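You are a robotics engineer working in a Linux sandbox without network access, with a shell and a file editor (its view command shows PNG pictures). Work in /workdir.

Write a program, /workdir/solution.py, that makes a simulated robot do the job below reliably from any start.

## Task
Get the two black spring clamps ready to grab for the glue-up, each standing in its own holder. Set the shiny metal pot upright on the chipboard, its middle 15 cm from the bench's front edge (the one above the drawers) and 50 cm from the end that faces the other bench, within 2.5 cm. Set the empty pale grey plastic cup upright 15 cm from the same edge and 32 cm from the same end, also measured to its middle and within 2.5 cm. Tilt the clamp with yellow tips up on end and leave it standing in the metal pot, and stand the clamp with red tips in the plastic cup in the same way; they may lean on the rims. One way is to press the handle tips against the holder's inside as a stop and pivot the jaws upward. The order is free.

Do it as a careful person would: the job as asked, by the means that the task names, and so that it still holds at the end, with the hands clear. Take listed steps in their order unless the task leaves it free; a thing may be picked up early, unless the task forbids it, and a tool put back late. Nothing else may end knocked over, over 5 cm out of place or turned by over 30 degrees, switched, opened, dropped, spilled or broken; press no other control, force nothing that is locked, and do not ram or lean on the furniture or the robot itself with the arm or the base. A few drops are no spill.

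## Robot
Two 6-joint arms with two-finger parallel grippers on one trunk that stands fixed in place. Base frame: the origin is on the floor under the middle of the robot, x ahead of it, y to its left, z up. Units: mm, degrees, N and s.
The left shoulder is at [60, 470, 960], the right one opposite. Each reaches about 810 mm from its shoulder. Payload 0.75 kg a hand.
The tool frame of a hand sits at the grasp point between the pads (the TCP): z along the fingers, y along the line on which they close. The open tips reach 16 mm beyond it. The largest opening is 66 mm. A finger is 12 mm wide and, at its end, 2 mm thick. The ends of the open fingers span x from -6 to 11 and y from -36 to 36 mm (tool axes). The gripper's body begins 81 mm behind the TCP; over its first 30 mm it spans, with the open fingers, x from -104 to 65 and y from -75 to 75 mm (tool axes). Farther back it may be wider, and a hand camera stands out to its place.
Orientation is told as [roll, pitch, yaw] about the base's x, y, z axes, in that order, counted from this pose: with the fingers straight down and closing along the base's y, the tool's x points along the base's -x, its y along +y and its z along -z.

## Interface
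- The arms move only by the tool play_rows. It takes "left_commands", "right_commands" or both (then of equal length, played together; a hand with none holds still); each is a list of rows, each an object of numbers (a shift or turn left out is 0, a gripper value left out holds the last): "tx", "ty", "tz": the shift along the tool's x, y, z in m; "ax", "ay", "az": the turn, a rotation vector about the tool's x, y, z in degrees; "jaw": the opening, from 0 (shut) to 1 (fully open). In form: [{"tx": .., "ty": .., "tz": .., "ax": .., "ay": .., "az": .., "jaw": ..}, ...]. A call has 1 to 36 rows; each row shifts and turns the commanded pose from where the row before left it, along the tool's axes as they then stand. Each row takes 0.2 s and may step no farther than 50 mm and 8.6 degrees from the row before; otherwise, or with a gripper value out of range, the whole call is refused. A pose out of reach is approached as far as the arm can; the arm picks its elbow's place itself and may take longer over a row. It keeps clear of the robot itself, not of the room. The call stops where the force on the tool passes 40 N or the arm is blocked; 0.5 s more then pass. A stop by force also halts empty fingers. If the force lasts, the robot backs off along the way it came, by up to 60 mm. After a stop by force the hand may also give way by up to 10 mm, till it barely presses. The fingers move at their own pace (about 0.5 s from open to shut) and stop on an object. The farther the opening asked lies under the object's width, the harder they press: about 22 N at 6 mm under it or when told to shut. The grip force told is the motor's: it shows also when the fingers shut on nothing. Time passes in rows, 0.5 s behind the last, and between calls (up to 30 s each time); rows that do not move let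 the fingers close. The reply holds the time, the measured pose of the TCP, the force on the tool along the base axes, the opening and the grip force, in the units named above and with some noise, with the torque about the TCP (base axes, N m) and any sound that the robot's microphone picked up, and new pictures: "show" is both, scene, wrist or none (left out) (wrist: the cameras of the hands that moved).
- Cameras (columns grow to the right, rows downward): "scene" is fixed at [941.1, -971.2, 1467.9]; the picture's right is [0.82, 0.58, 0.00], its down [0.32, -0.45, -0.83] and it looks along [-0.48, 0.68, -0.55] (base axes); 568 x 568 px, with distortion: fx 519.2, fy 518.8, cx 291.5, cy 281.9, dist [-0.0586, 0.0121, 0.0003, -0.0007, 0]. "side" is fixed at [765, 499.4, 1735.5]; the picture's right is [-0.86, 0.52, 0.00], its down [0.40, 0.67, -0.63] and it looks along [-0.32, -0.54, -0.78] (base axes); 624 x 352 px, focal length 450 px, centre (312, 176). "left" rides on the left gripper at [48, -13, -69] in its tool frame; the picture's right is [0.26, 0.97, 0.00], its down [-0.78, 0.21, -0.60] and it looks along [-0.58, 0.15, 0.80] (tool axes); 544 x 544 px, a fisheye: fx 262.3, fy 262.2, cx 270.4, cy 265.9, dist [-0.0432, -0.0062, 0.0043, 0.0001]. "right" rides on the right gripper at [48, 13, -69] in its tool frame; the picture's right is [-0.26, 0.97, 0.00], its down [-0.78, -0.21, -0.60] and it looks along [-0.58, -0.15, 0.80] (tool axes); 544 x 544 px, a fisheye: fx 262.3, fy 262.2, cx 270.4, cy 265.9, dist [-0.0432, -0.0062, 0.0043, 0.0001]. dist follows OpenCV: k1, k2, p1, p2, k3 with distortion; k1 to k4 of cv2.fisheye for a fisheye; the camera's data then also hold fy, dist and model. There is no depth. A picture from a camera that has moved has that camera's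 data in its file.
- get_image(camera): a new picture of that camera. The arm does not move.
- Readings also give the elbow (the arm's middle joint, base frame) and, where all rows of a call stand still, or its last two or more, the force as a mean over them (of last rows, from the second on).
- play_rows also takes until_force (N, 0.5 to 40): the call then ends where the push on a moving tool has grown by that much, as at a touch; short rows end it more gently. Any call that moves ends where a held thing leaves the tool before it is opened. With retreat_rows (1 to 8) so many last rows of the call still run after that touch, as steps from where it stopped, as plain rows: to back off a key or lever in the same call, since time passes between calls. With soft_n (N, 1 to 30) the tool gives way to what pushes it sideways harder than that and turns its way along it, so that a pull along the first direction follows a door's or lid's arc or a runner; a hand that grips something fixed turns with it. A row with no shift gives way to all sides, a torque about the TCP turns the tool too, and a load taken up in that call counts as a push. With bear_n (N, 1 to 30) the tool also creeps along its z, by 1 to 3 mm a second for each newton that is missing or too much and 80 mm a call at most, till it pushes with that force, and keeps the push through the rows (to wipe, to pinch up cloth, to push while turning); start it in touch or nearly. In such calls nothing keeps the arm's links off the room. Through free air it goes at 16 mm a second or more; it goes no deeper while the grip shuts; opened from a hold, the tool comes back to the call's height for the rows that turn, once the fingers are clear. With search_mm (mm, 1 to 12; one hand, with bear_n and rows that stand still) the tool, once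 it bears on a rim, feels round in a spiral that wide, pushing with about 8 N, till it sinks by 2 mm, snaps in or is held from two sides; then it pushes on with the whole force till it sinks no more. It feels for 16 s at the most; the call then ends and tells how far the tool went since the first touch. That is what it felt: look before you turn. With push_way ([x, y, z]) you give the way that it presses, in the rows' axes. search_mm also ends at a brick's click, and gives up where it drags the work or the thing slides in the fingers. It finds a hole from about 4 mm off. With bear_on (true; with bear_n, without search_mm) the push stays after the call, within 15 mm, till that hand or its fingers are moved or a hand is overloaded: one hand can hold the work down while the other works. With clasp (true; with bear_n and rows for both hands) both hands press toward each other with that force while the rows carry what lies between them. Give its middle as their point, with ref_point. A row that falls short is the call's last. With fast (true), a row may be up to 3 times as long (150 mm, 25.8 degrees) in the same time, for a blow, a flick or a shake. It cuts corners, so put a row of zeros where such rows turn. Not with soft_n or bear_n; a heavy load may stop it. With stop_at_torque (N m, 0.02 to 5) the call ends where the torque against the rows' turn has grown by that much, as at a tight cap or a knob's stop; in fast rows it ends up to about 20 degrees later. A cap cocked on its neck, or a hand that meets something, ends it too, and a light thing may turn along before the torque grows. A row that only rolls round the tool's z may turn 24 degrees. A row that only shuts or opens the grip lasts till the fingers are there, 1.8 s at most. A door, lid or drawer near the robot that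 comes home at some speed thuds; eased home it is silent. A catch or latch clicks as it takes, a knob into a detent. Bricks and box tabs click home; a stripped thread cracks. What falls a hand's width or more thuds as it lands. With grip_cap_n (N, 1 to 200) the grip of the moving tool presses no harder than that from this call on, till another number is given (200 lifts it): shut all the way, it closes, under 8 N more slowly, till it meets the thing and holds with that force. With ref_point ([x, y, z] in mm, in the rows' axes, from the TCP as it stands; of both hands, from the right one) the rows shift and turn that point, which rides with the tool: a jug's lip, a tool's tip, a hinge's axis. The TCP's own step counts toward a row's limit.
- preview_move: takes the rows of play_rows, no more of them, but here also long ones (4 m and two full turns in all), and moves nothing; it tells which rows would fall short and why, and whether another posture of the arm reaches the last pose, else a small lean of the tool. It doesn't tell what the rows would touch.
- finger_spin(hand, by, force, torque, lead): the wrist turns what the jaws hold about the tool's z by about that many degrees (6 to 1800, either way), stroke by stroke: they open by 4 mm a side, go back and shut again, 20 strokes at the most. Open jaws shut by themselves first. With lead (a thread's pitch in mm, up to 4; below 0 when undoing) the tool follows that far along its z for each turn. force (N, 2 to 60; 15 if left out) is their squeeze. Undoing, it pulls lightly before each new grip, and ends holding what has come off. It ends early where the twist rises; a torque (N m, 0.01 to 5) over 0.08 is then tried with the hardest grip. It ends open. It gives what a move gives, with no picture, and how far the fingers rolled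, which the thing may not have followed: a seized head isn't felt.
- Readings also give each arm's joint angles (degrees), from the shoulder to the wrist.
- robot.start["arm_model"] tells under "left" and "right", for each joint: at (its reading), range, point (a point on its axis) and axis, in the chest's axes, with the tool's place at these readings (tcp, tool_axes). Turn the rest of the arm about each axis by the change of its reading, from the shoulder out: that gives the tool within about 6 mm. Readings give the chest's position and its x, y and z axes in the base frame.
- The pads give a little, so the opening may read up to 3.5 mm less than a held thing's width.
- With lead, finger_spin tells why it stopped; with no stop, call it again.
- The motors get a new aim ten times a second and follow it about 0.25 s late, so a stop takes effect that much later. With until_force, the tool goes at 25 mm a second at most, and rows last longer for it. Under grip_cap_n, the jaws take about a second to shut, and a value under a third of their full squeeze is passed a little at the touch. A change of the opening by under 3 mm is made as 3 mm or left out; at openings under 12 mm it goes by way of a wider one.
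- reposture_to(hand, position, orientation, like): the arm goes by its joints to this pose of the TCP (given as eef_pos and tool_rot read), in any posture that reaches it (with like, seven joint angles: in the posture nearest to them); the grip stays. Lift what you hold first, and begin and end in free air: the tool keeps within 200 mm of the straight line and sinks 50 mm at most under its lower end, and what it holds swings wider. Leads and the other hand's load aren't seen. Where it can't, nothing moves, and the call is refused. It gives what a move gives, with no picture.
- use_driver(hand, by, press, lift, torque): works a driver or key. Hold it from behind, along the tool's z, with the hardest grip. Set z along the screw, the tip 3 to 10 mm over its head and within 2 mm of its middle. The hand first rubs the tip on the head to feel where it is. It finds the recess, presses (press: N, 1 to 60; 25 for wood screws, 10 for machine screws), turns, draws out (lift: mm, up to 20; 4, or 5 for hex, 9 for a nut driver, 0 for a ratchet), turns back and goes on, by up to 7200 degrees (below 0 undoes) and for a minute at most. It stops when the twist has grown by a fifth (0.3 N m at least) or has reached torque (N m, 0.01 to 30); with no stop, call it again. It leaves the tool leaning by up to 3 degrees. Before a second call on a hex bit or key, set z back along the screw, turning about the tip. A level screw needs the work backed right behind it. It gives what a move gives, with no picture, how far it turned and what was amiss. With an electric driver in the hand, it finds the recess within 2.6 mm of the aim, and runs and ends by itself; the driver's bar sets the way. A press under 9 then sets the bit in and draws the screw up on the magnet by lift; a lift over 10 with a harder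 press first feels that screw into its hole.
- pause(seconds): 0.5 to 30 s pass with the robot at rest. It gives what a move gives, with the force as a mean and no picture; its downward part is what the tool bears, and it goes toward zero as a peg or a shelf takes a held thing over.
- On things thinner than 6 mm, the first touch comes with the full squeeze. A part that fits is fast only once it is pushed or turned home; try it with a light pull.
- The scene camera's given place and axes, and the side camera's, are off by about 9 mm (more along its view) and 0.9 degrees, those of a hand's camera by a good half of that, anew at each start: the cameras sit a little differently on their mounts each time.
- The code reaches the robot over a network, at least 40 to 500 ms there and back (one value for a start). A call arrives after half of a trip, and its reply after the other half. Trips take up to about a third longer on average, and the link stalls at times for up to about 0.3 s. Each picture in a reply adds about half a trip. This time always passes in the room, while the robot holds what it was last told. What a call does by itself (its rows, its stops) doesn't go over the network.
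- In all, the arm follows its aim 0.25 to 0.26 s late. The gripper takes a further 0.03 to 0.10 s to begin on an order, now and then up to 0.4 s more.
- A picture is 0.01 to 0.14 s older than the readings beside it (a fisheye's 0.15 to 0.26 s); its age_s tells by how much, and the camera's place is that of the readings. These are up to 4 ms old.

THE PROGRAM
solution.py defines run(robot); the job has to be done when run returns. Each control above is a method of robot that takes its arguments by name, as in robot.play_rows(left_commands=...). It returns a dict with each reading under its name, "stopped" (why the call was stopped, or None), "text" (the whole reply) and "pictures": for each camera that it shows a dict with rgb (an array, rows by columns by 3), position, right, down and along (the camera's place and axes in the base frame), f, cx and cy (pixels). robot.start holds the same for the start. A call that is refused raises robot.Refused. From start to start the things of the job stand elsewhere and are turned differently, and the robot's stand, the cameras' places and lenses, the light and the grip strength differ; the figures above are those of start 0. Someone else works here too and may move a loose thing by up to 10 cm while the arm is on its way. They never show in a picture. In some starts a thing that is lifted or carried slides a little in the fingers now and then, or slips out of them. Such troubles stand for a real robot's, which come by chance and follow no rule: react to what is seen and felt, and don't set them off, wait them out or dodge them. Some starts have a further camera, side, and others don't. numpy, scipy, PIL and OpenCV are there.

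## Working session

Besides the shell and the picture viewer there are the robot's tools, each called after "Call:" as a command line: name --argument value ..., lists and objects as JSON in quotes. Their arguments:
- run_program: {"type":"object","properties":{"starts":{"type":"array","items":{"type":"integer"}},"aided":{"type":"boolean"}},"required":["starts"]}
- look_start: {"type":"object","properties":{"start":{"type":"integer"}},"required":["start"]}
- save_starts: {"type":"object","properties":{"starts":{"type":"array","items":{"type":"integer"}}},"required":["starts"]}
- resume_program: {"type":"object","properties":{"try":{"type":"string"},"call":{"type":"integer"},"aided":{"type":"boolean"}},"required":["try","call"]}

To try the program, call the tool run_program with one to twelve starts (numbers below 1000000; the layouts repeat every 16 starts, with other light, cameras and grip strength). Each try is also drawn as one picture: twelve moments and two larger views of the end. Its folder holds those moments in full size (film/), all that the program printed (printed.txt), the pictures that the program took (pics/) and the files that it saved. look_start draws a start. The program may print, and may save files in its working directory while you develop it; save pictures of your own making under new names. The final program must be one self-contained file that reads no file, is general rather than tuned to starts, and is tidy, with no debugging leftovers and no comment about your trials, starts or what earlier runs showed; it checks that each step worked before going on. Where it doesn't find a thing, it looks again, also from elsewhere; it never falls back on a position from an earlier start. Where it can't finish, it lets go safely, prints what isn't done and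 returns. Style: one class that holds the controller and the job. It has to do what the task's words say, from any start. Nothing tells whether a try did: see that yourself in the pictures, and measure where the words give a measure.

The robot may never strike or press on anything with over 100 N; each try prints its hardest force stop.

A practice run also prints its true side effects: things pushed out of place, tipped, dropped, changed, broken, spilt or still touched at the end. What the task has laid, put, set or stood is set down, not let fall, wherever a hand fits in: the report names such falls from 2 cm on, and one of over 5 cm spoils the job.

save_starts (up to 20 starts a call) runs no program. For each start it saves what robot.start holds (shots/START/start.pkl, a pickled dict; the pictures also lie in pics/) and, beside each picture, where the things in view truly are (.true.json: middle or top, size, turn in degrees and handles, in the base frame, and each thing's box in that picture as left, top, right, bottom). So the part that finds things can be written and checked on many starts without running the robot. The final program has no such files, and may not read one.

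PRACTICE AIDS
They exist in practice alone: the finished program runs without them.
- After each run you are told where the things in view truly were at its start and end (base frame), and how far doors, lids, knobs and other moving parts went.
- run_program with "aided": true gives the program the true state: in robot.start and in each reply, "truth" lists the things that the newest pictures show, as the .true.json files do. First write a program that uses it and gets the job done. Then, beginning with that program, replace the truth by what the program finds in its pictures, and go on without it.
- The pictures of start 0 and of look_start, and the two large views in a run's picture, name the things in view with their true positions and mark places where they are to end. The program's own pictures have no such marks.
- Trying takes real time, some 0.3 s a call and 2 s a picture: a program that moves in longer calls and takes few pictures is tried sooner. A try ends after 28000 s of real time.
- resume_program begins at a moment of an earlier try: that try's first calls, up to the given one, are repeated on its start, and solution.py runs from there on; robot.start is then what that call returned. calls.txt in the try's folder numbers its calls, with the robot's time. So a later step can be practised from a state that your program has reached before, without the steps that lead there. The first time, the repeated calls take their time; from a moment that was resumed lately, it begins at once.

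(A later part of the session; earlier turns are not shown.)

```bash
cd /workdir; cat src/60_job.py
```

```text
# ----------------------------------------------------------------------------------- the job

HOLDER_OF = dict(zip(CLAMPS, HOLDERS))
TITLES = {'pot': 'the metal pot', 'cup': 'the plastic cup',
          'yellow': 'the clamp with yellow tips', 'red': 'the clamp with red tips'}
FROM_FRONT, FROM_END = 150.0, {'pot': 500.0, 'cup': 320.0}
# How far a fit may move a thing: three shifts, three turns and the squeeze.
UPRIGHT = [15, 15, 0.1, 0.01, 0.01, 0.01, 0.01]
LYING = [15, 15, 1.5, 2, 2, 10, 0.01]
FREE = [6, 6, 6, 6, 6, 6, 8]
# Places to look from: ahead of and inward from the shoulder, the hand's lean and its turn.
LOOKOUTS = (((290, 330, 12, 0), (330, 170, 22, -20), (300, 20, 25, -30)),
            ((340, 280, 15, -50), (380, 60, 25, 15), (230, 160, 0, -70)))
PARKING = (280, 0, 20, -30)
STILL = {'tx': 0.0}


class Setback(Exception):
    """A step didn't go as planned; the job carries on from what is seen next."""


class Job:
    def __init__(self, robot):
        self.robot, self.state = robot, robot.start
        self.arms = {hand: make_arm(robot.start, hand) for hand in ('left', 'right')}
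        self.fixed = {name: make_view(name, picture) for name, picture in robot.start['pictures'].items()
                      if name not in self.arms}
        self.map, self.bench, self.things = None, None, {}

    # ------------------------------------------------------------------------------- readings

    def joints(self, arm):
        return np.array(self.state[arm.name + '_joint angles'], float)[JOINTS]

    def reading(self, arm):
        return pose(self.state[arm.name + '_eef_pos'], tool_axes(self.state[arm.name + '_tool_rot']))

    def tool(self, arm):
        """The tool's true frame, as well as it is known."""
        return true_frame(arm, self.joints(arm))

    def opening(self, arm):
        return self.state[arm.name + '_grip_width']

    def carried(self, arm):
        """The hand's load, with its frame in the base frame."""
        return make_thing(arm.load.name, self.tool(arm) @ arm.load.frame, arm.load.squeeze)

    # --------------------------------------------------------------------------------- moving

    def play(self, arm, rows, **options):
        for first in range(0, len(rows), 36):
            self.state = self.robot.play_rows(**{arm.name + '_commands': rows[first:first + 36]}, **options)
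            if self.state['stopped'] or 'out of reach' in self.state['text']:
                arm.command, arm.aim = self.reading(arm), self.joints(arm)
                raise Setback(f"the {arm.name} arm stopped short: {self.state['stopped'] or 'out of reach'}")

    def follow(self, arm, path):
        """Take the arm through these joint angles."""
        joints, frames = self.joints(arm), []
        lead = np.clip(arm.aim - joints, -MOST_LEAD, MOST_LEAD)
        for target in path:
            way = np.sign(target - joints) * (np.abs(target - joints) > 0.1)
            lead = np.where(way == 0, lead, way * np.maximum(way * lead, LEAST_LEAD))
            joints, arm.aim = target, target + lead
            frames.append(forward(arm, arm.aim)[0])
        rows = rows_along(arm.command, frames)
        arm.command, arm.parked = frames[-1], False
        self.play(arm, rows)

    def move(self, arm, goal, step=8):
        """Move straight to a true frame."""
        path = joint_path(arm, line(self.tool(arm), goal, step, 3))
        if path is None:
            raise Setback(f'the {arm.name} arm cannot reach that far')
        self.follow(arm, path)

    def settle(self, arm, goal, tolerance=1.5):
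        """Move to a true frame and take up what the soft joints leave of the way."""
        for _ in range(6):
            miss = difference(goal, self.tool(arm))
            if np.linalg.norm(miss[:3]) < tolerance and np.linalg.norm(miss[3:]) < tolerance:
                break
            self.move(arm, goal)

    def way(self, arm, joints, goal, load):
        """A route for the hand, empty or with a load (a thing in the tool's frame)."""
        if load is None:
            return route(arm, joints, goal, HAND, self.posts(arm), 24)
        return route(arm, joints, goal, np.vstack([HAND, hull_of(load)]), self.posts(arm, load.name), 12,
                     straight=load.name in HOLDERS)

    def travel(self, arm, goal):
        """Go to a true frame round whatever is in the way, with the other arm parked."""
        for other in self.arms.values():
            if other is not arm and other.mount is not None:
                self.park(other)
        self.go(arm, goal)

    def go(self, arm, goal):
        path = self.way(arm, self.joints(arm), goal, arm.load)
        if path is None:
            raise Setback(f'the {arm.name} arm finds no free way')
        self.follow(arm, path)

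    def park(self, arm):
        if not arm.parked:
            self.go(arm, self.lookout(arm, *PARKING))
            arm.parked = True

    @staticmethod
    def lookout(arm, ahead, inward, lean, yaw):
        return pose(at_height(arm.shoulder + [ahead, -arm.side * inward, 0], BENCH_Z + 205),
                    tool_axes([0, lean, -arm.side * yaw]))

    def set_jaws(self, arm, jaw, **options):
        self.play(arm, [{'jaw': jaw}] * 3, **options)

    def posts(self, arm, *left_out):
        """What this arm has to keep clear of."""
        far = 1e5
        posts = [[0, 0, far, BENCH_Z]]
        if self.bench is not None:
            posts.append([*transform(self.bench, [CLEAR_STRIP + far, 0, 0])[:2], far, BENCH_Z + 35])
        for each in self.arms.values():
            posts.append([*each.shoulder[:2], 70, BENCH_Z + 200])
            if each is not arm:
                posts.append([*self.lookout(each, *PARKING)[:2, 3], 120, far])
        for name, thing in self.things.items():
            if name not in left_out:
                posts += posts_of(thing)
        return np.array(posts)

    # -------------------------------------------------------------------------------- looking

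    def take_picture(self, arm):
        self.play(arm, [STILL], show='wrist')
        view = make_view(arm.name, self.state['pictures'][arm.name])
        view.joints, view.opening = self.joints(arm), self.opening(arm)
        view.nominal_mount = np.linalg.inv(self.reading(arm)) @ view.given
        return view

    def look(self, arm):
        """A new view from a hand, placed by the grain; it also corrects the arm's offsets."""
        view = self.take_picture(arm)
        mask_fingers(view, arm.mount, view.opening)
        view.frame = self.tool(arm) @ arm.mount
        if arm.load is None and register(view, self.map):
            learn_offsets(arm, view.joints, view.frame @ np.linalg.inv(arm.mount))
            self.map = merge_grain(self.map, view)
        return view

    def look_fixed(self):
        """New views from the cameras that don't move."""
        views = []
        for name, old in self.fixed.items():
            views.append(make_view(name, self.robot.get_image(camera=name)['pictures'][name]))
            views[-1].frame = old.frame
        return views

    def survey(self):
        """Look over the bench from both hands: calibrates them, maps the grain and finds the edges."""
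        views = []
        for arm in self.arms.values():
            for place in LOOKOUTS[0]:
                self.go(arm, self.lookout(arm, *place))
                views.append(self.take_picture(arm))
        for arm in self.arms.values():
            own = [view for view in views if view.name == arm.name]
            arm.mount = fit_mount(own, own[-1].nominal_mount, self.opening(arm))
            for view in own:
                mask_fingers(view, arm.mount, view.opening)
                view.frame = view.given = forward(arm, view.joints)[0] @ arm.mount
        views += self.look_fixed()
        adjust_views(views, self.survey_covariance(views))
        self.map = (np.zeros(MAP_SIZE, np.float32),) * 2
        for view in views:
            self.map = merge_grain(self.map, view)
            if view.name in self.arms:
                arm = self.arms[view.name]
                learn_offsets(arm, view.joints, view.frame @ np.linalg.inv(arm.mount))
            else:
                self.fixed[view.name] = view
        self.bench = find_bench(views)
        self.search(TITLES, views)

    def survey_covariance(self, views):
        """How the errors of the views' frames hang together: those of one hand share its offsets."""
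        covariance = np.zeros((len(views), 6, len(views), 6))
        for i, a in enumerate(views):
            if a.name not in self.arms:
                covariance[i, :, i] = np.diag([7, 7, 7, 0.6, 0.6, 0.6]) ** 2
                continue
            covariance[i, :, i] = np.diag(LOOK_SIGMA ** 2)
            for j, b in enumerate(views):
                if b.name == a.name:
                    effects = [offset_effects(self.arms[a.name], v.joints, v.frame[:3, 3]) * OFFSET_SIGMA for v in (a, b)]
                    covariance[i, :, j] += effects[0] @ effects[1].T
        return covariance.reshape(6 * len(views), -1)

    def search(self, names, views):
        """Look for these things anywhere in the views, and note those that are found."""
        close = [view for view in views if view.fisheye]
        guesses = [('cup', guess) for guess in holder_guesses(views)] if set(names) & set(HOLDERS) else []
        guesses += [('red', guess) for guess in clamp_guesses(views, self.bench)] if set(names) & set(CLAMPS) else []
        fits = [fit_shape(close, make_thing(kind_of(close, kind, guess), guess), UPRIGHT if kind in HOLDERS else LYING)
                for kind, guess in guesses]
        for thing in sorted(fits, key=lambda thing: thing.share):
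            if thing.name in names and thing.share > 0.5:
                self.things[thing.name] = thing

    def confirm(self, name, views):
        """Fit a thing anew near where it was last seen. Tells whether it is there."""
        old = self.things[name]
        if name in HOLDERS:
            thing = fit_shape(views, make_thing(name, pose(at_height(old.frame[:3, 3], BENCH_Z), np.eye(3))), UPRIGHT,
                              (16, 10, 6, 4, 2.5))
        elif angle_between(old.frame[:3, 0], UP) < 45:
            thing = fit_shape(views, old, FREE, (16, 10, 6, 4, 2.5), self.things.get(HOLDER_OF[name]))
        else:
            thing = fit_shape(views, make_thing(name, old.frame), LYING, (16, 10, 6, 4, 2.5))
        self.robot.note('   confirm', name, thing.frame[:3, 3].round(1), difference(thing.frame, old.frame).round(1), round(thing.squeeze, 1), round(thing.share, 2), thing.marks, getattr(views[0], 'stat', ''))  # DEV
        if thing.share > 0.45:
            self.things[name] = thing
        return thing.share > 0.45

    def locate(self, arm, name):
        """Look for a thing from where the hand is. Gives how far it is from where it was thought."""
        views, before = [self.look(arm)], self.things[name]
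        if not self.confirm(name, views):
            del self.things[name]
            self.search([name], views)
            raise Setback(f'{TITLES[name]} is not where it was')
        return np.abs(hull_of(self.things[name]).mean(0) - hull_of(before).mean(0)).max()

    def scan(self, round_):
        """Go over the bench in search of the things that are missing."""
        for arm in self.arms.values():
            views = []
            for place in LOOKOUTS[round_ % 2]:
                self.travel(arm, self.lookout(arm, *place))
                views.append(self.look(arm))
            self.search([name for name in TITLES if name not in self.things], views)
            if len(self.things) == len(TITLES):
                return

    def check_load(self, arm):
        """See how the clamp lies in the fingers. Gives the view, with the clamp masked."""
        view = self.look(arm)
        clamp = fit_shape([view], self.carried(arm), FREE, (24, 16, 10, 6, 4, 2.5))
        self.robot.note('   load', difference(clamp.frame, self.carried(arm).frame).round(1), transform(np.linalg.inv(clamp.frame) @ self.tool(arm), PAD).round(1), round(clamp.squeeze, 1), round(clamp.share, 2), clamp.marks, self.state[arm.name + '_finger_force'])  # DEV
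        if clamp.share < 0.4 or self.opening(arm) < 30:
            raise Setback(f'{TITLES[clamp.name]} is not properly in the hand')
        arm.load = make_thing(clamp.name, np.linalg.inv(self.tool(arm)) @ clamp.frame, clamp.squeeze)
        mask_thing(view, clamp)
        return view

    # ------------------------------------------------------------------------------- choosing

    def goal(self, holder):
        return transform(self.bench, [FROM_FRONT, -FROM_END[holder], 0])

    def is_placed(self, holder, tolerance):
        return holder in self.things and np.linalg.norm(self.things[holder].frame[:3, 3] - self.goal(holder)) < tolerance

    def is_standing(self, clamp):
        names = clamp, HOLDER_OF[clamp]
        return all(name in self.things for name in names) and stands_in(*map(self.things.get, names))

    def choose(self, thing, grasps, goals):
        """The arm, grasp and goal that leave the most room, or None."""
        options = []
        for arm in self.arms.values():
            posts = self.posts(arm, thing.name)
            for grasp in grasps:
                first = room(arm, stations(thing.frame, grasp), posts)
                if first < 3:
                    continue
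                joints = inverse(arm, thing.frame @ grasp.frame)
                for goal in goals:
                    last = self.room_to_leave(arm, thing.name, goal, goal @ grasp.frame)
                    if last >= 3:
                        effort = np.abs(inverse(arm, goal @ grasp.frame) - joints).sum() / 60
                        options.append((first + last - grasp.cost - effort, arm, grasp, joints, goal))
        for _, arm, grasp, joints, goal in sorted(options, key=lambda option: -option[0])[:12]:
            load = make_thing(thing.name, np.linalg.inv(grasp.frame))
            if self.way(arm, joints, shifted(goal @ grasp.frame, self.drop(thing.name, goal) * UP), load) is not None:
                return arm, grasp, goal
        return None

    @staticmethod
    def drop(name, goal):
        """From how high a thing is lowered to its goal."""
        return HOLDER_HEIGHT + 10 if name in CLAMPS and goal[2, 0] > 0.7 else 0

    def room_to_leave(self, arm, name, goal, tool):
        into = [HOLDER_OF[name]] if self.drop(name, goal) else []
        return room(arm, [tool, shifted(tool, 75 * UP)], self.posts(arm, name, *into))

    def resting_places(self, clamp):
        """Free places to lay a clamp down, near to it, from which a hand can squeeze it."""
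        reserved = [[*self.goal(holder)[:2], HOLDER_RADIUS, BENCH_Z + HOLDER_HEIGHT] for holder in HOLDERS]
        arm = self.arms['right' if HOLDER_OF[clamp.name] == 'pot' else 'left']
        posts = np.vstack([self.posts(arm, clamp.name), reserved])
        frames = [self.bench @ pose([depth, -along, CLAMP_HALF_THICKNESS], turn(yaw * UP))
                  for depth, along, yaw in product((100, 140, 180), range(90, 1000, 30), range(0, 360, 30))]
        places = []
        for frame in sorted(frames, key=lambda frame: np.linalg.norm(frame[:3, 3] - clamp.frame[:3, 3])):
            hull = hull_of(make_thing(clamp.name, frame))
            if bench_margin(self.bench, hull).min() > 20 and clearance(hull, posts[1:]) > 20 and \
                    room(arm, stations(frame, squeezing_grasps()[2]), posts) > 10:
                places.append(frame)
            if len(places) == 24:
                break
        return places

    # ------------------------------------------------------------------------------- handling

    def pick(self, arm, name, grasp):
        """Close in on a thing, looking again at each stage, and grip it."""
        self.travel(arm, stations(self.things[name].frame, grasp)[0])
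        if self.locate(arm, name) > 15:
            raise Setback(f'{TITLES[name]} has moved')
        self.move(arm, stations(self.things[name].frame, grasp)[1])
        self.locate(arm, name)
        for station in stations(self.things[name].frame, grasp)[1:3]:
            self.settle(arm, station)
        self.locate(arm, name)
        self.settle(arm, stations(self.things[name].frame, grasp)[3])
        self.set_jaws(arm, 0.0)
        thing = self.things[name]
        arm.load = make_thing(name, np.linalg.inv(self.tool(arm)) @ thing.frame, 16.0 if grasp.slide else 0.0)
        if name in CLAMPS:
            self.check_load(arm)

    def release(self, arm):
        self.things[arm.load.name], arm.load = self.carried(arm), None
        self.set_jaws(arm, 1.0)

    def set_down(self, arm, goal):
        """Carry the load to a frame on the bench, let go, and see where it has come to rest."""
        name = arm.load.name
        self.travel(arm, shifted(goal @ np.linalg.inv(arm.load.frame), 15 * UP))
        if name in CLAMPS:
            self.check_load(arm)
        tool = goal @ np.linalg.inv(arm.load.frame)
        self.settle(arm, shifted(tool, 10 * UP), 2.5)
        self.move(arm, shifted(tool, -3 * UP), 3)
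        self.release(arm)
        self.move(arm, shifted(self.tool(arm), 75 * UP))
        self.locate(arm, name)

    def place_holder(self, name):
        goals = [pose(self.goal(name), turn(yaw * UP)) for yaw in range(0, 360, 30)]
        plan = self.choose(self.things[name], wall_grasps(), goals)
        if plan is None:
            raise Setback(f'no way is found to carry {TITLES[name]}')
        arm, grasp, goal = plan
        self.pick(arm, name, grasp)
        self.set_down(arm, goal)

    def shift_clamp(self, name):
        plan = self.choose(self.things[name], plain_grasps(), self.resting_places(self.things[name]))
        if plan is None:
            raise Setback(f'no way is found to shift {TITLES[name]}')
        arm, grasp, goal = plan
        self.pick(arm, name, grasp)
        self.set_down(arm, goal)

    def stand_clamp(self, name):
        holder = HOLDER_OF[name]
        goals = [standing_frame(self.things[holder], facing) for facing in range(0, 360, 15)]
        plan = self.choose(self.things[name], squeezing_grasps(), goals)
        if plan is None:
            return self.shift_clamp(name)
        arm, grasp, goal = plan
        self.pick(arm, name, grasp)
        self.travel(arm, shifted(goal, self.drop(name, goal) * UP) @ np.linalg.inv(arm.load.frame))
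        self.insert(arm, holder, heading(goal[:3, 2]))
        self.release(arm)
        tool = self.tool(arm)
        self.move(arm, shifted(tool, 12 * UP - 10 * tool[:3, 2]), 3)
        self.move(arm, shifted(tool, 50 * UP - 80 * tool[:3, 2]), 6)
        self.things[name].squeeze = 8.0
        self.inspect(arm, name)

    def insert(self, arm, holder, facing):
        """Lower the squeezed handles into the holder till they stand on its floor."""
        def lower(lift, tolerance):
            goal = standing_frame(self.things[holder], facing, lift) @ np.linalg.inv(arm.load.frame)
            self.settle(arm, goal, tolerance)
            self.robot.note('   lower', lift, difference(self.tool(arm), goal).round(1))  # DEV
            return self.tool(arm)[2, 3] - goal[2, 3]

        for _ in range(2):
            if not self.confirm(holder, [self.check_load(arm)]):
                del self.things[holder]
                raise Setback(f'{TITLES[holder]} is not where it was')
            lower(HOLDER_HEIGHT + 3, 1.5)
        for lift in (HOLDER_HEIGHT - 16, 25, 4):
            if lower(lift, 3) > 7:
                raise Setback('the handles have caught on the rim')
        self.move(arm, shifted(self.tool(arm), -9 * UP), 2)
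        self.robot.note('   foot', transform(self.carried(arm).frame, [HANDLE_END, 0, 0]).round(1))  # DEV

    def inspect(self, arm, clamp):
        """See from where the hand is whether a clamp stands in its holder."""
        view = self.look(arm)
        for name in (clamp, HOLDER_OF[clamp]):
            if not self.confirm(name, [view]):
                del self.things[name]
                raise Setback(f'{TITLES[name]} is not where it was left')
            mask_thing(view, self.things[name])

    def recover(self, arm):
        """After a setback: set down what the hand holds and draw it clear."""
        if arm.load is not None:
            if arm.load.name in CLAMPS and self.opening(arm) > 30:
                self.move(arm, shifted(self.tool(arm), 30 * UP))
                for goal in self.resting_places(self.carried(arm)):
                    tool = goal @ np.linalg.inv(arm.load.frame)
                    if self.room_to_leave(arm, arm.load.name, goal, tool) > 3:
                        return self.set_down(arm, goal)
            name = arm.load.name
            self.release(arm)
            del self.things[name]
        if self.tool(arm)[2, 3] < BENCH_Z + 110:
            self.move(arm, shifted(self.tool(arm), 60 * UP))

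    # --------------------------------------------------------------------------- the whole job

    def next_step(self):
        """The step to take and the thing that it is about; None when all seems done."""
        waiting = [HOLDER_OF[clamp] for clamp in CLAMPS
                   if not self.is_standing(clamp) and not self.is_placed(HOLDER_OF[clamp], 12)]
        blockers = []
        for holder in waiting:
            hull = hull_of(make_thing(holder, pose(self.goal(holder), np.eye(3))))
            in_way = [name for name, thing in self.things.items()
                      if name != holder and clearance(hull, np.array(posts_of(thing))) < 8]
            if not in_way:
                return self.place_holder, holder
            blockers += [name for name in in_way if name in CLAMPS]
        if blockers:
            return self.shift_clamp, blockers[0]
        for clamp in CLAMPS:
            if not self.is_standing(clamp):
                return self.stand_clamp, clamp
        return None

    def run(self):
        self.survey()
        for round_ in range(16):
            try:
                for arm in self.arms.values():
                    if round_ and trouble:
                        self.recover(arm)
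                trouble = None
                if len(self.things) < len(TITLES):
                    self.scan(round_)
                    continue
                step = self.next_step()
                if step is None:
                    break
                print(step[0].__name__, step[1])  # DEV
                step[0](step[1])
            except Setback as setback:
                trouble = setback
                print(f'Setback: {setback}.')
        for arm in self.arms.values():
            self.park(arm)
```

```bash
cd /workdir; for f in dev/lib.py dev/harness.py dev/tr.py dev/pics.py dev/summ.py dev/plantest.py dev/cam.py; do echo "## $f"; cat $f; done; ls runs | tail -20; ls runs/014_start19; cat runs/014_start19/printed.txt
```

```text
## dev/lib.py
import glob,pickle,sys,time
exec(''.join(open(f).read() for f in sorted(glob.glob('/workdir/src/[1-8]*.py'))))
from PIL import Image
def show(ims,cols=3,path='/tmp/a.png',size=None):
    ims=[np.clip(i,0,255).astype(np.uint8) for i in ims]; ims=[np.dstack([i]*3) if i.ndim==2 else i for i in ims]
    if size: ims=[cv2.resize(i,(size,int(size*i.shape[0]/i.shape[1])),interpolation=cv2.INTER_AREA if i.shape[1]>size else cv2.INTER_CUBIC) for i in ims]
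    H=max(i.shape[0] for i in ims); W=max(i.shape[1] for i in ims); out=np.zeros((H*((len(ims)-1)//cols+1),W*min(cols,len(ims)),3),np.uint8)
    for k,i in enumerate(ims): out[k//cols*H:k//cols*H+i.shape[0],k%cols*W:k%cols*W+i.shape[1]]=i
    Image.fromarray(out).save(path)
def read_pose(L,h): return pose(L[h+'_eef_pos'],tool_axes(L[h+'_tool_rot']))
np.set_printoptions(suppress=True,linewidth=200)
class Replay:
    """Gives back the replies of a logged run."""
    class Refused(Exception): pass
    class End(BaseException): pass
        s.L=pickle.load(open(path if path.endswith('pkl') else f'/workdir/runs/{path}/log.pkl','rb')); s.start=s.L[0]; s.i=0
    def __getattr__(s,n):
        def g(**kw):
            s.i+=1
            if s.i>=len(s.L) or s.L[s.i]['call']!=n: raise Replay.End(f'{s.i} {n}')
            return s.L[s.i]
        return g
def over_rgb(v,z=BENCH_Z):
    o=overhead(v,[v.rgb[...,k] for k in range(3)],z); return (np.dstack(o[:3])*(o[3]>0)[...,None])[::-1,::-1]
## dev/harness.py
"""Development wrapper: logs every call."""
import pickle, numpy as np, inspect
class Rec:
    def __init__(s,robot):
        s._r=robot; s.start=robot.start; s.Refused=robot.Refused; s.log=[dict(robot.start,call='start')]; s.job=None; s.f=open('trace.txt','w')
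    def note(s,*a): print(*a,file=s.f,flush=True)
    def __getattr__(s,n):
        f=getattr(s._r,n)
        def g(**kw):
            r=f(**kw); e=dict(r,call=n,kw=kw,stack=[x.function for x in inspect.stack(0)[1:6] if x.function not in('run','<module>')][::-1])
            if s.job is not None: e['cmd']={h:a.command.copy() for h,a in s.job.arms.items()}
            s.log.append(e)
            h='left' if 'left_commands' in kw else 'right' if 'right_commands' in kw else None
            extra=[l[:150] for l in r['text'].split('\n') if not l.startswith(('left_','right_','chest','time','left joints','right joints','stops so'))]
            s.note(len(s.log)-1,r.get('time'),'/'.join(e['stack'][-4:]),n if h is None else f"{h[0]} n={len(kw[h+'_commands'])} {r[h+'_eef_pos']} F={r[h+'_wrist_force']} w={r[h+'_grip_width']}",kw.get('camera',''),extra or '')
            return r
        return g
    def save(s):
        for e in s.log:
            for p in e.get('pictures',{}).values(): p['rgb']=np.asarray(p['rgb'],np.uint8)
        pickle.dump(s.log,open('log.pkl','wb'))
## dev/tr.py
"""tr.py run first last: trace with truth"""
import sys; sys.path.insert(0,'/workdir/dev')
from lib import *
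import re
d=sys.argv[1]; a,b=int(sys.argv[2]),int(sys.argv[3]); L=pickle.load(open(f'/workdir/runs/{d}/log.pkl','rb')); i=0
for l in open(f'/workdir/runs/{d}/trace.txt'):
    if l[0]!=' ': i=int(l.split()[0])
    if a<=i<=b:
        if l[0]==' ': print(l.rstrip()[:130]); continue
        if 'settle' in l and "['" not in l and len(sys.argv)<5: continue
        l=re.sub(r'/follow/play|/take_picture/play|/play','',l.rstrip())
        T=[(t['name'].split()[1][:3],[int(c) for c in t['centre']],t['tilt']) for t in L[i].get('truth',[]) if t['name'] in('oil pot','mixing cup','spring clamp')] if L[i].get('pictures') else ''
        print(l[:150],str(T).replace("'",'').replace(', ',','))
## dev/pics.py
"""pics.py run i j k ...: pictures of calls"""
import sys; sys.path.insert(0,'/workdir/dev')
from lib import *
ims=[]
for spec in sys.argv[1:]:
    if 'start' in spec: d=spec; L=pickle.load(open(f'/workdir/runs/{d}/log.pkl','rb')); continue
    if spec[0]=='f': ims.append(np.array(Image.open(sorted(glob.glob(f'/workdir/runs/{d}/film/*'))[int(spec[1:])]).convert('RGB'))); continue
    a,b=(spec.split('-')*2)[:2]
    for i in range(int(a),int(b)+1):
        for p in L[i].get('pictures',{}).values():
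            im=p['rgb'].copy(); cv2.putText(im,str(i),(4,22),0,.8,(255,255,255),2); ims.append(im)
show(ims,4,size=400)
## dev/summ.py
import sys; sys.path.insert(0,'/workdir/dev')
from lib import *
import re,os
for d in sorted(glob.glob(f'/workdir/runs/{sys.argv[1]}_*'),key=lambda d:int(d.split('start')[1])):
    T=open(d+'/trace.txt').read().split('\n')
    loads=[re.findall(r'\] (\S+) (\S+) (\d+) (\S+)$',l)[0] for l in T if l.startswith('   load')]
    conf=[(l.split()[1],float(re.findall(r'\] \S+ (\S+) (\d+) ',l)[0][0])) for l in T if l.startswith('   confirm')]
    low=[np.array(re.findall(r'\[(.*)\]',l)[0].split(),float) for l in T if l.startswith('   lower')]
    print(os.path.basename(d),'F',loads and loads[0][3],'sq',[l[0] for l in loads],'minload',min([float(l[1]) for l in loads]+[1]),'lowshares',[c for c in conf if c[1]<.55],'lowerr',low and np.abs(np.array(low)[:,:3]).max(0))
    for l in T:
        if re.search(r"\['",l) and 'taken' not in l: print('     ',l[:230])
## dev/plantest.py
import sys; sys.path.insert(0,'/workdir/dev')
from lib import *
from cam import load
from ctl import clamp_frame
def world(i):
    s,T=load(i); j=Job(SimpleNamespace(start=s,note=lambda *a:None))
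    bx,by=T['board']['top'][:2]; j.bench=pose([bx-145,by+555,860],np.eye(3))
    for n in HOLDERS: j.things[n]=make_thing(n,pose(at_height(T[n]['centre'],860),np.eye(3)))
    for n in CLAMPS:
        p,u=clamp_frame(T[n]); j.things[n]=make_thing(n,pose(at_height(p,873),turn(heading(u)*UP)))
    return j
class Done(Exception): pass
def dry(j):
    out=[]
    def pick(arm,name,grasp):
        arm.load=make_thing(name,np.linalg.inv(grasp.frame)); j.cur=(arm,grasp,inverse(arm,j.things[name].frame@grasp.frame))
        w=j.way(arm,inverse(arm,j.lookout(arm,*PARKING)),stations(j.things[name].frame,grasp)[0],None)
        if w is None: out.append('NOWAY')
        raise Done
    j.pick=pick; ch=j.choose
    def choose(*a): j.last=ch(*a); return j.last
    j.choose=choose
    for k in range(9):
        st=j.next_step()
        if st is None: break
        try: st[0](st[1])
        except Done:
            arm,g,goal=j.last; n=st[1]; arm.load=None
            up=j.drop(n,goal)>0; q0=j.cur[2]; q1=inverse(arm,goal@g.frame)
            out.append(f"{'stand' if up else 'place' if n in HOLDERS else 'SHIFT'} {n} {arm.name[0]} l{angle_between(g.frame[:3,2],-UP):.0f}"+(f" f{heading(goal[:3,2]):.0f} q5 {q1[4]:.0f} d6 {q1[5]-q0[5]:.0f}" if up else ''))
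            j.things[n]=make_thing(n,goal if n in CLAMPS else pose(goal[:3,3],np.eye(3)))
        except Setback as e: out.append('FAIL '+str(e)); break
    return out
if __name__=='__main__':
  for i in range(16):
    t=time.time(); print(i,' | '.join(dry(world(i))),round(time.time()-t,1))
## dev/cam.py
import numpy as np, cv2, json, pickle, glob
def project(p, P):
    P=np.atleast_2d(np.asarray(P,float))
    R=np.array([p['right'],p['down'],p['along']],float)
    c=(P-np.asarray(p['position'],float))@R.T
    f=p['f']; fy=p.get('fy',f); m=p.get('model')
    if m=='fisheye':
        r=np.hypot(c[:,0],c[:,1]); th=np.arctan2(r,c[:,2]); k=p['dist']
        d=th*(1+k[0]*th**2+k[1]*th**4+k[2]*th**6+k[3]*th**8)/np.maximum(r,1e-9)
        x,y=c[:,0]*d,c[:,1]*d
    else:
        x,y=c[:,0]/c[:,2],c[:,1]/c[:,2]
        if m=='radial':
            k1,k2,p1,p2,k3=p['dist']; r2=x*x+y*y; g=1+k1*r2+k2*r2**2+k3*r2**3
            x,y=x*g+2*p1*x*y+p2*(r2+2*x*x), y*g+p1*(r2+2*y*y)+2*p2*x*y
    return np.stack([f*x+p['cx'],fy*y+p['cy']],1)
def ortho(p,x0,x1,y0,y1,z,s=1.0):
    xs=np.arange(x1,x0,-1/s); ys=np.arange(y1,y0,-1/s)
    X,Y=np.meshgrid(xs,ys,indexing='ij')
    uv=project(p,np.stack([X.ravel(),Y.ravel(),np.full(X.size,z)],1)).reshape(*X.shape,2).astype(np.float32)
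    return cv2.remap(p['rgb'],uv[...,0],uv[...,1],cv2.INTER_CUBIC)
def load(i):
    s=pickle.load(open(f'/workdir/shots/{i}/start.pkl','rb'))
    seen={}
    for f in glob.glob(f'/workdir/shots/{i}/pics/*.true.json'):
        for t in json.load(open(f))['things']:
            seen[(t['name'],tuple(t.get('centre',t.get('top'))))]=t
    T={}
    for t in seen.values():
        n=t['name']
        if n=='spring clamp': n='yellow' if t['centre'][1]<0 else 'red'
        T[{'oil pot':'pot','mixing cup':'cup','chipboard outfeed':'board'}.get(n,n)]=t
    return s,T
003_start3
004_start4
007_start4
007_start8
008_start4
008_start8
009_start4
010_start4
011_start4
012_start4
013_start1
013_start4
014_start16
014_start18
014_start19
014_start22
014_start23
014_start26
014_start28
014_start30
calls.txt
film
film.png
job.pkl
log.pkl
pics
printed.txt
solution.py
trace.txt
place_holder pot
place_holder cup
Setback: the plastic cup is not where it was.
place_holder cup
stand_clamp yellow
Setback: the clamp with yellow tips is not where it was left.
```

```bash
cd /workdir; export OMP_NUM_THREADS=1 OPENBLAS_NUM_THREADS=1; python dev/summ.py 014 | cut -c1-260 | head -60; grep -n "stand_clamp" runs/014_start19/trace.txt | head -3; grep -n "inspect" runs/014_start19/trace.txt
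```

```text
014_start16 F 32.8 sq ['0.6', '0.3', '22.8', '23.0', '23.2', '22.5', '22.9', '22.9'] minload 0.73 lowshares [('pot', 0.02), ('pot', 0.5), ('cup', 0.52)] lowerr [2.4 1.6 2.6]
014_start18 F 32.6 sq ['-0.4', '-0.0', '22.0', '22.9', '22.9', '21.9', '22.9', '22.7'] minload 0.54 lowshares [('pot', 0.52), ('red', 0.03), ('cup', 0.3)] lowerr [1.5 0.8 2.4]
      137 263.9 travel/go/follow/play l n=25 [358.2, 197.4, 940.4] F=[-7.1, 5.3, -2.9] w=52.5  ['stopped in row 24 (left hand): the force on the tool passed its limit at 40 N (the readings are from after the stop); the commanded pose is
      139 267.3 travel/go/follow/play l n=6 [360.7, 207.3, 933.7] F=[-10.5, 5.5, -4.1] w=52.1  ['stopped in row 6 (left hand): the force on the tool passed its limit at 45 N (the readings are from after the stop); the commanded pose is 
      141 270.7 travel/go/follow/play l n=6 [364.2, 209.1, 932.8] F=[-8.3, 4.6, -2.6] w=52.1  ['stopped in row 6 (left hand): the force on the tool passed its limit at 44 N (the readings are from after the stop); the commanded pose is n
      143 274.0 travel/go/follow/play l n=6 [364.2, 210.9, 933.3] F=[-6.9, 4.5, -2.5] w=52.1  ['stopped in row 5 (left hand): the force on the tool passed its limit at 49 N (the readings are from after the stop); the commanded pose is n
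      145 277.4 travel/go/follow/play l n=6 [365.5, 214.0, 936.6] F=[-10.3, 5.4, -3.6] w=52.1  ['stopped in row 5 (left hand): the force on the tool passed its limit at 48 N (the readings are from after the stop); the commanded pose is 
      147 280.7 travel/go/follow/play l n=6 [366.3, 218.6, 938.2] F=[-12.5, 8.4, -4.2] w=52.1  ['stopped in row 5 (left hand): the force on the tool passed its limit at 54 N (the readings are from after the stop); the commanded pose is 
      149 283.9 travel/go/follow/play l n=6 [367.2, 217.9, 938.8] F=[-14.8, 8.2, -3.7] w=52.1  ['stopped in row 5 (left hand): the force on the tool passed its limit at 58 N (the readings are from after the stop); the commanded pose is 
      151 287.3 travel/go/follow/play l n=6 [367.4, 220.3, 938.0] F=[-8.0, 4.0, 0.2] w=51.9  ['stopped in row 5 (left hand): the force on the tool passed its limit at 62 N (the readings are from after the stop); the commanded pose is no
      153 290.4 travel/go/follow/play l n=6 [366.2, 223.3, 938.9] F=[-8.7, 4.4, -3.2] w=52.1  ['stopped in row 4 (left hand): the force on the tool passed its limit at 40 N (the readings are from after the stop); the commanded pose is n
      155 293.5 travel/go/follow/play l n=6 [364.9, 224.7, 937.0] F=[-11.7, 6.1, -4.3] w=52.1  ['stopped in row 5 (left hand): the force on the tool passed its limit at 40 N (the readings are from after the stop); the commanded pose is 
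014_start19 F 32.7 sq ['22.3', '22.7', '22.8'] minload 0.72 lowshares [('cup', 0.1), ('yellow', 0.34)] lowerr [0.4 1.  1.8]
014_start22 F 29.9 sq ['0.2', '0.2', '21.7', '22.7', '22.6', '22.3', '22.7', '23.0'] minload 0.62 lowshares [('cup', 0.5), ('pot', 0.46), ('cup', 0.4)] lowerr [2.2 1.1 1.8]
014_start23 F 33.2 sq ['-0.4', '-0.2', '21.9', '22.7', '22.7'] minload 0.64 lowshares [('cup', 0.48), ('yellow', 0.23)] lowerr [1.1 1.9 2.2]
014_start26 F 32.6 sq ['0.3', '0.3', '22.3', '22.6', '22.6', '22.5', '22.7', '22.7'] minload 0.64 lowshares [('cup', 0.49), ('cup', 0.34)] lowerr [1.2 1.8 2.8]
      76 172.0 settle/move/follow/play r n=4 [292.8, -307.6, 876.1] F=[-0.8, 1.0, 2.5] w=66.0  ['stopped in row 4 (right hand): the force on the tool passed its limit at 40 N (the readings are from after the stop); the commanded pose is
014_start28 F 32.5 sq ['22.3', '22.9', '22.7', '22.3', '22.6', '22.6'] minload 0.62 lowshares [] lowerr [2.1 1.4 1.9]
014_start30 F 32.5 sq ['21.5', '22.7'] minload 0.74 lowshares [('cup', 0.02), ('pot', 0.32)] lowerr []
      74 160.1 travel/go/follow/play r n=30 [303.3, -155.9, 939.8] F=[6.5, 4.4, 4.0] w=52.4  ['stopped in row 30 (right hand): the force on the tool passed its limit at 40 N (the readings are from after the stop); the commanded pose is 
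      76 163.4 travel/go/follow/play r n=6 [306.0, -166.8, 936.4] F=[-9.7, -6.7, -4.4] w=52.1  ['stopped in row 5 (right hand): the force on the tool passed its limit at 50 N (the readings are from after the stop); the commanded pose is
      78 166.9 travel/go/follow/play r n=6 [310.0, -170.5, 936.8] F=[-13.3, -11.3, -4.4] w=52.1  ['stopped in row 5 (right hand): the force on the tool passed its limit at 54 N (the readings are from after the stop); the commanded pose 
      80 170.1 travel/go/follow/play r n=6 [312.7, -172.0, 937.5] F=[1.7, 1.7, 0.3] w=52.1  ['stopped in row 4 (right hand): the force on the tool passed its limit at 40 N (the readings are from after the stop); the commanded pose is no
      82 173.3 travel/go/follow/play r n=6 [311.6, -175.9, 938.3] F=[-14.2, -11.4, -3.2] w=52.1  ['stopped in row 5 (right hand): the force on the tool passed its limit at 63 N (the readings are from after the stop); the commanded pose 
      84 176.6 travel/go/follow/play r n=6 [314.4, -173.9, 937.0] F=[-3.3, -1.9, -1.7] w=52.1  ['stopped in row 5 (right hand): the force on the tool passed its limit at 48 N (the readings are from after the stop); the commanded pose is
      86 179.9 travel/go/follow/play r n=6 [313.7, -175.3, 937.3] F=[-5.2, -3.7, 0.1] w=51.3  ['stopped in row 5 (right hand): the force on the tool passed its limit at 49 N (the readings are from after the stop); the commanded pose is 
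      88 183.3 travel/go/follow/play r n=6 [312.2, -173.2, 937.2] F=[-12.7, -11.8, -3.9] w=51.3  ['stopped in row 5 (right hand): the force on the tool passed its limit at 56 N (the readings are from after the stop); the commanded pose 
      90 186.6 travel/go/follow/play r n=6 [313.5, -174.8, 936.8] F=[-14.3, -10.3, -4.2] w=51.3  ['stopped in row 5 (right hand): the force on the tool passed its limit at 60 N (the readings are from after the stop); the commanded pose 
      92 189.8 travel/go/follow/play r n=6 [313.6, -176.4, 936.5] F=[-11.5, -9.9, -3.2] w=51.3  ['stopped in row 5 (right hand): the force on the tool passed its limit at 60 N (the readings are from after the stop); the commanded pose i
      94 193.2 travel/go/follow/play r n=6 [314.0, -176.9, 936.3] F=[-4.9, -5.1, -1.7] w=51.3  ['stopped in row 5 (right hand): the force on the tool passed its limit at 54 N (the readings are from after the stop); the commanded pose is
      96 196.5 travel/go/follow/play r n=6 [314.0, -178.2, 936.5] F=[-5.3, -5.6, -0.9] w=51.3  ['stopped in row 5 (right hand): the force on the tool passed its limit at 55 N (the readings are from after the stop); the commanded pose is
90:78 201.9 stand_clamp/pick/set_jaws/play r n=3 [248.4, -365.3, 880.2] F=[1.6, 2.0, -3.5] w=52.9  
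120:97 228.2 stand_clamp/release/set_jaws/play r n=3 [339.8, -94.9, 930.5] F=[-4.6, -1.0, 0.8] w=65.8  
121:98 230.3 stand_clamp/move/follow/play r n=7 [339.3, -104.7, 934.6] F=[-0.2, 3.2, -9.1] w=65.8  
123:100 235.3 inspect/look/take_picture/play r n=1 [374.5, -159.8, 1013.4] F=[0.0, 1.7, -8.0] w=65.8  
```

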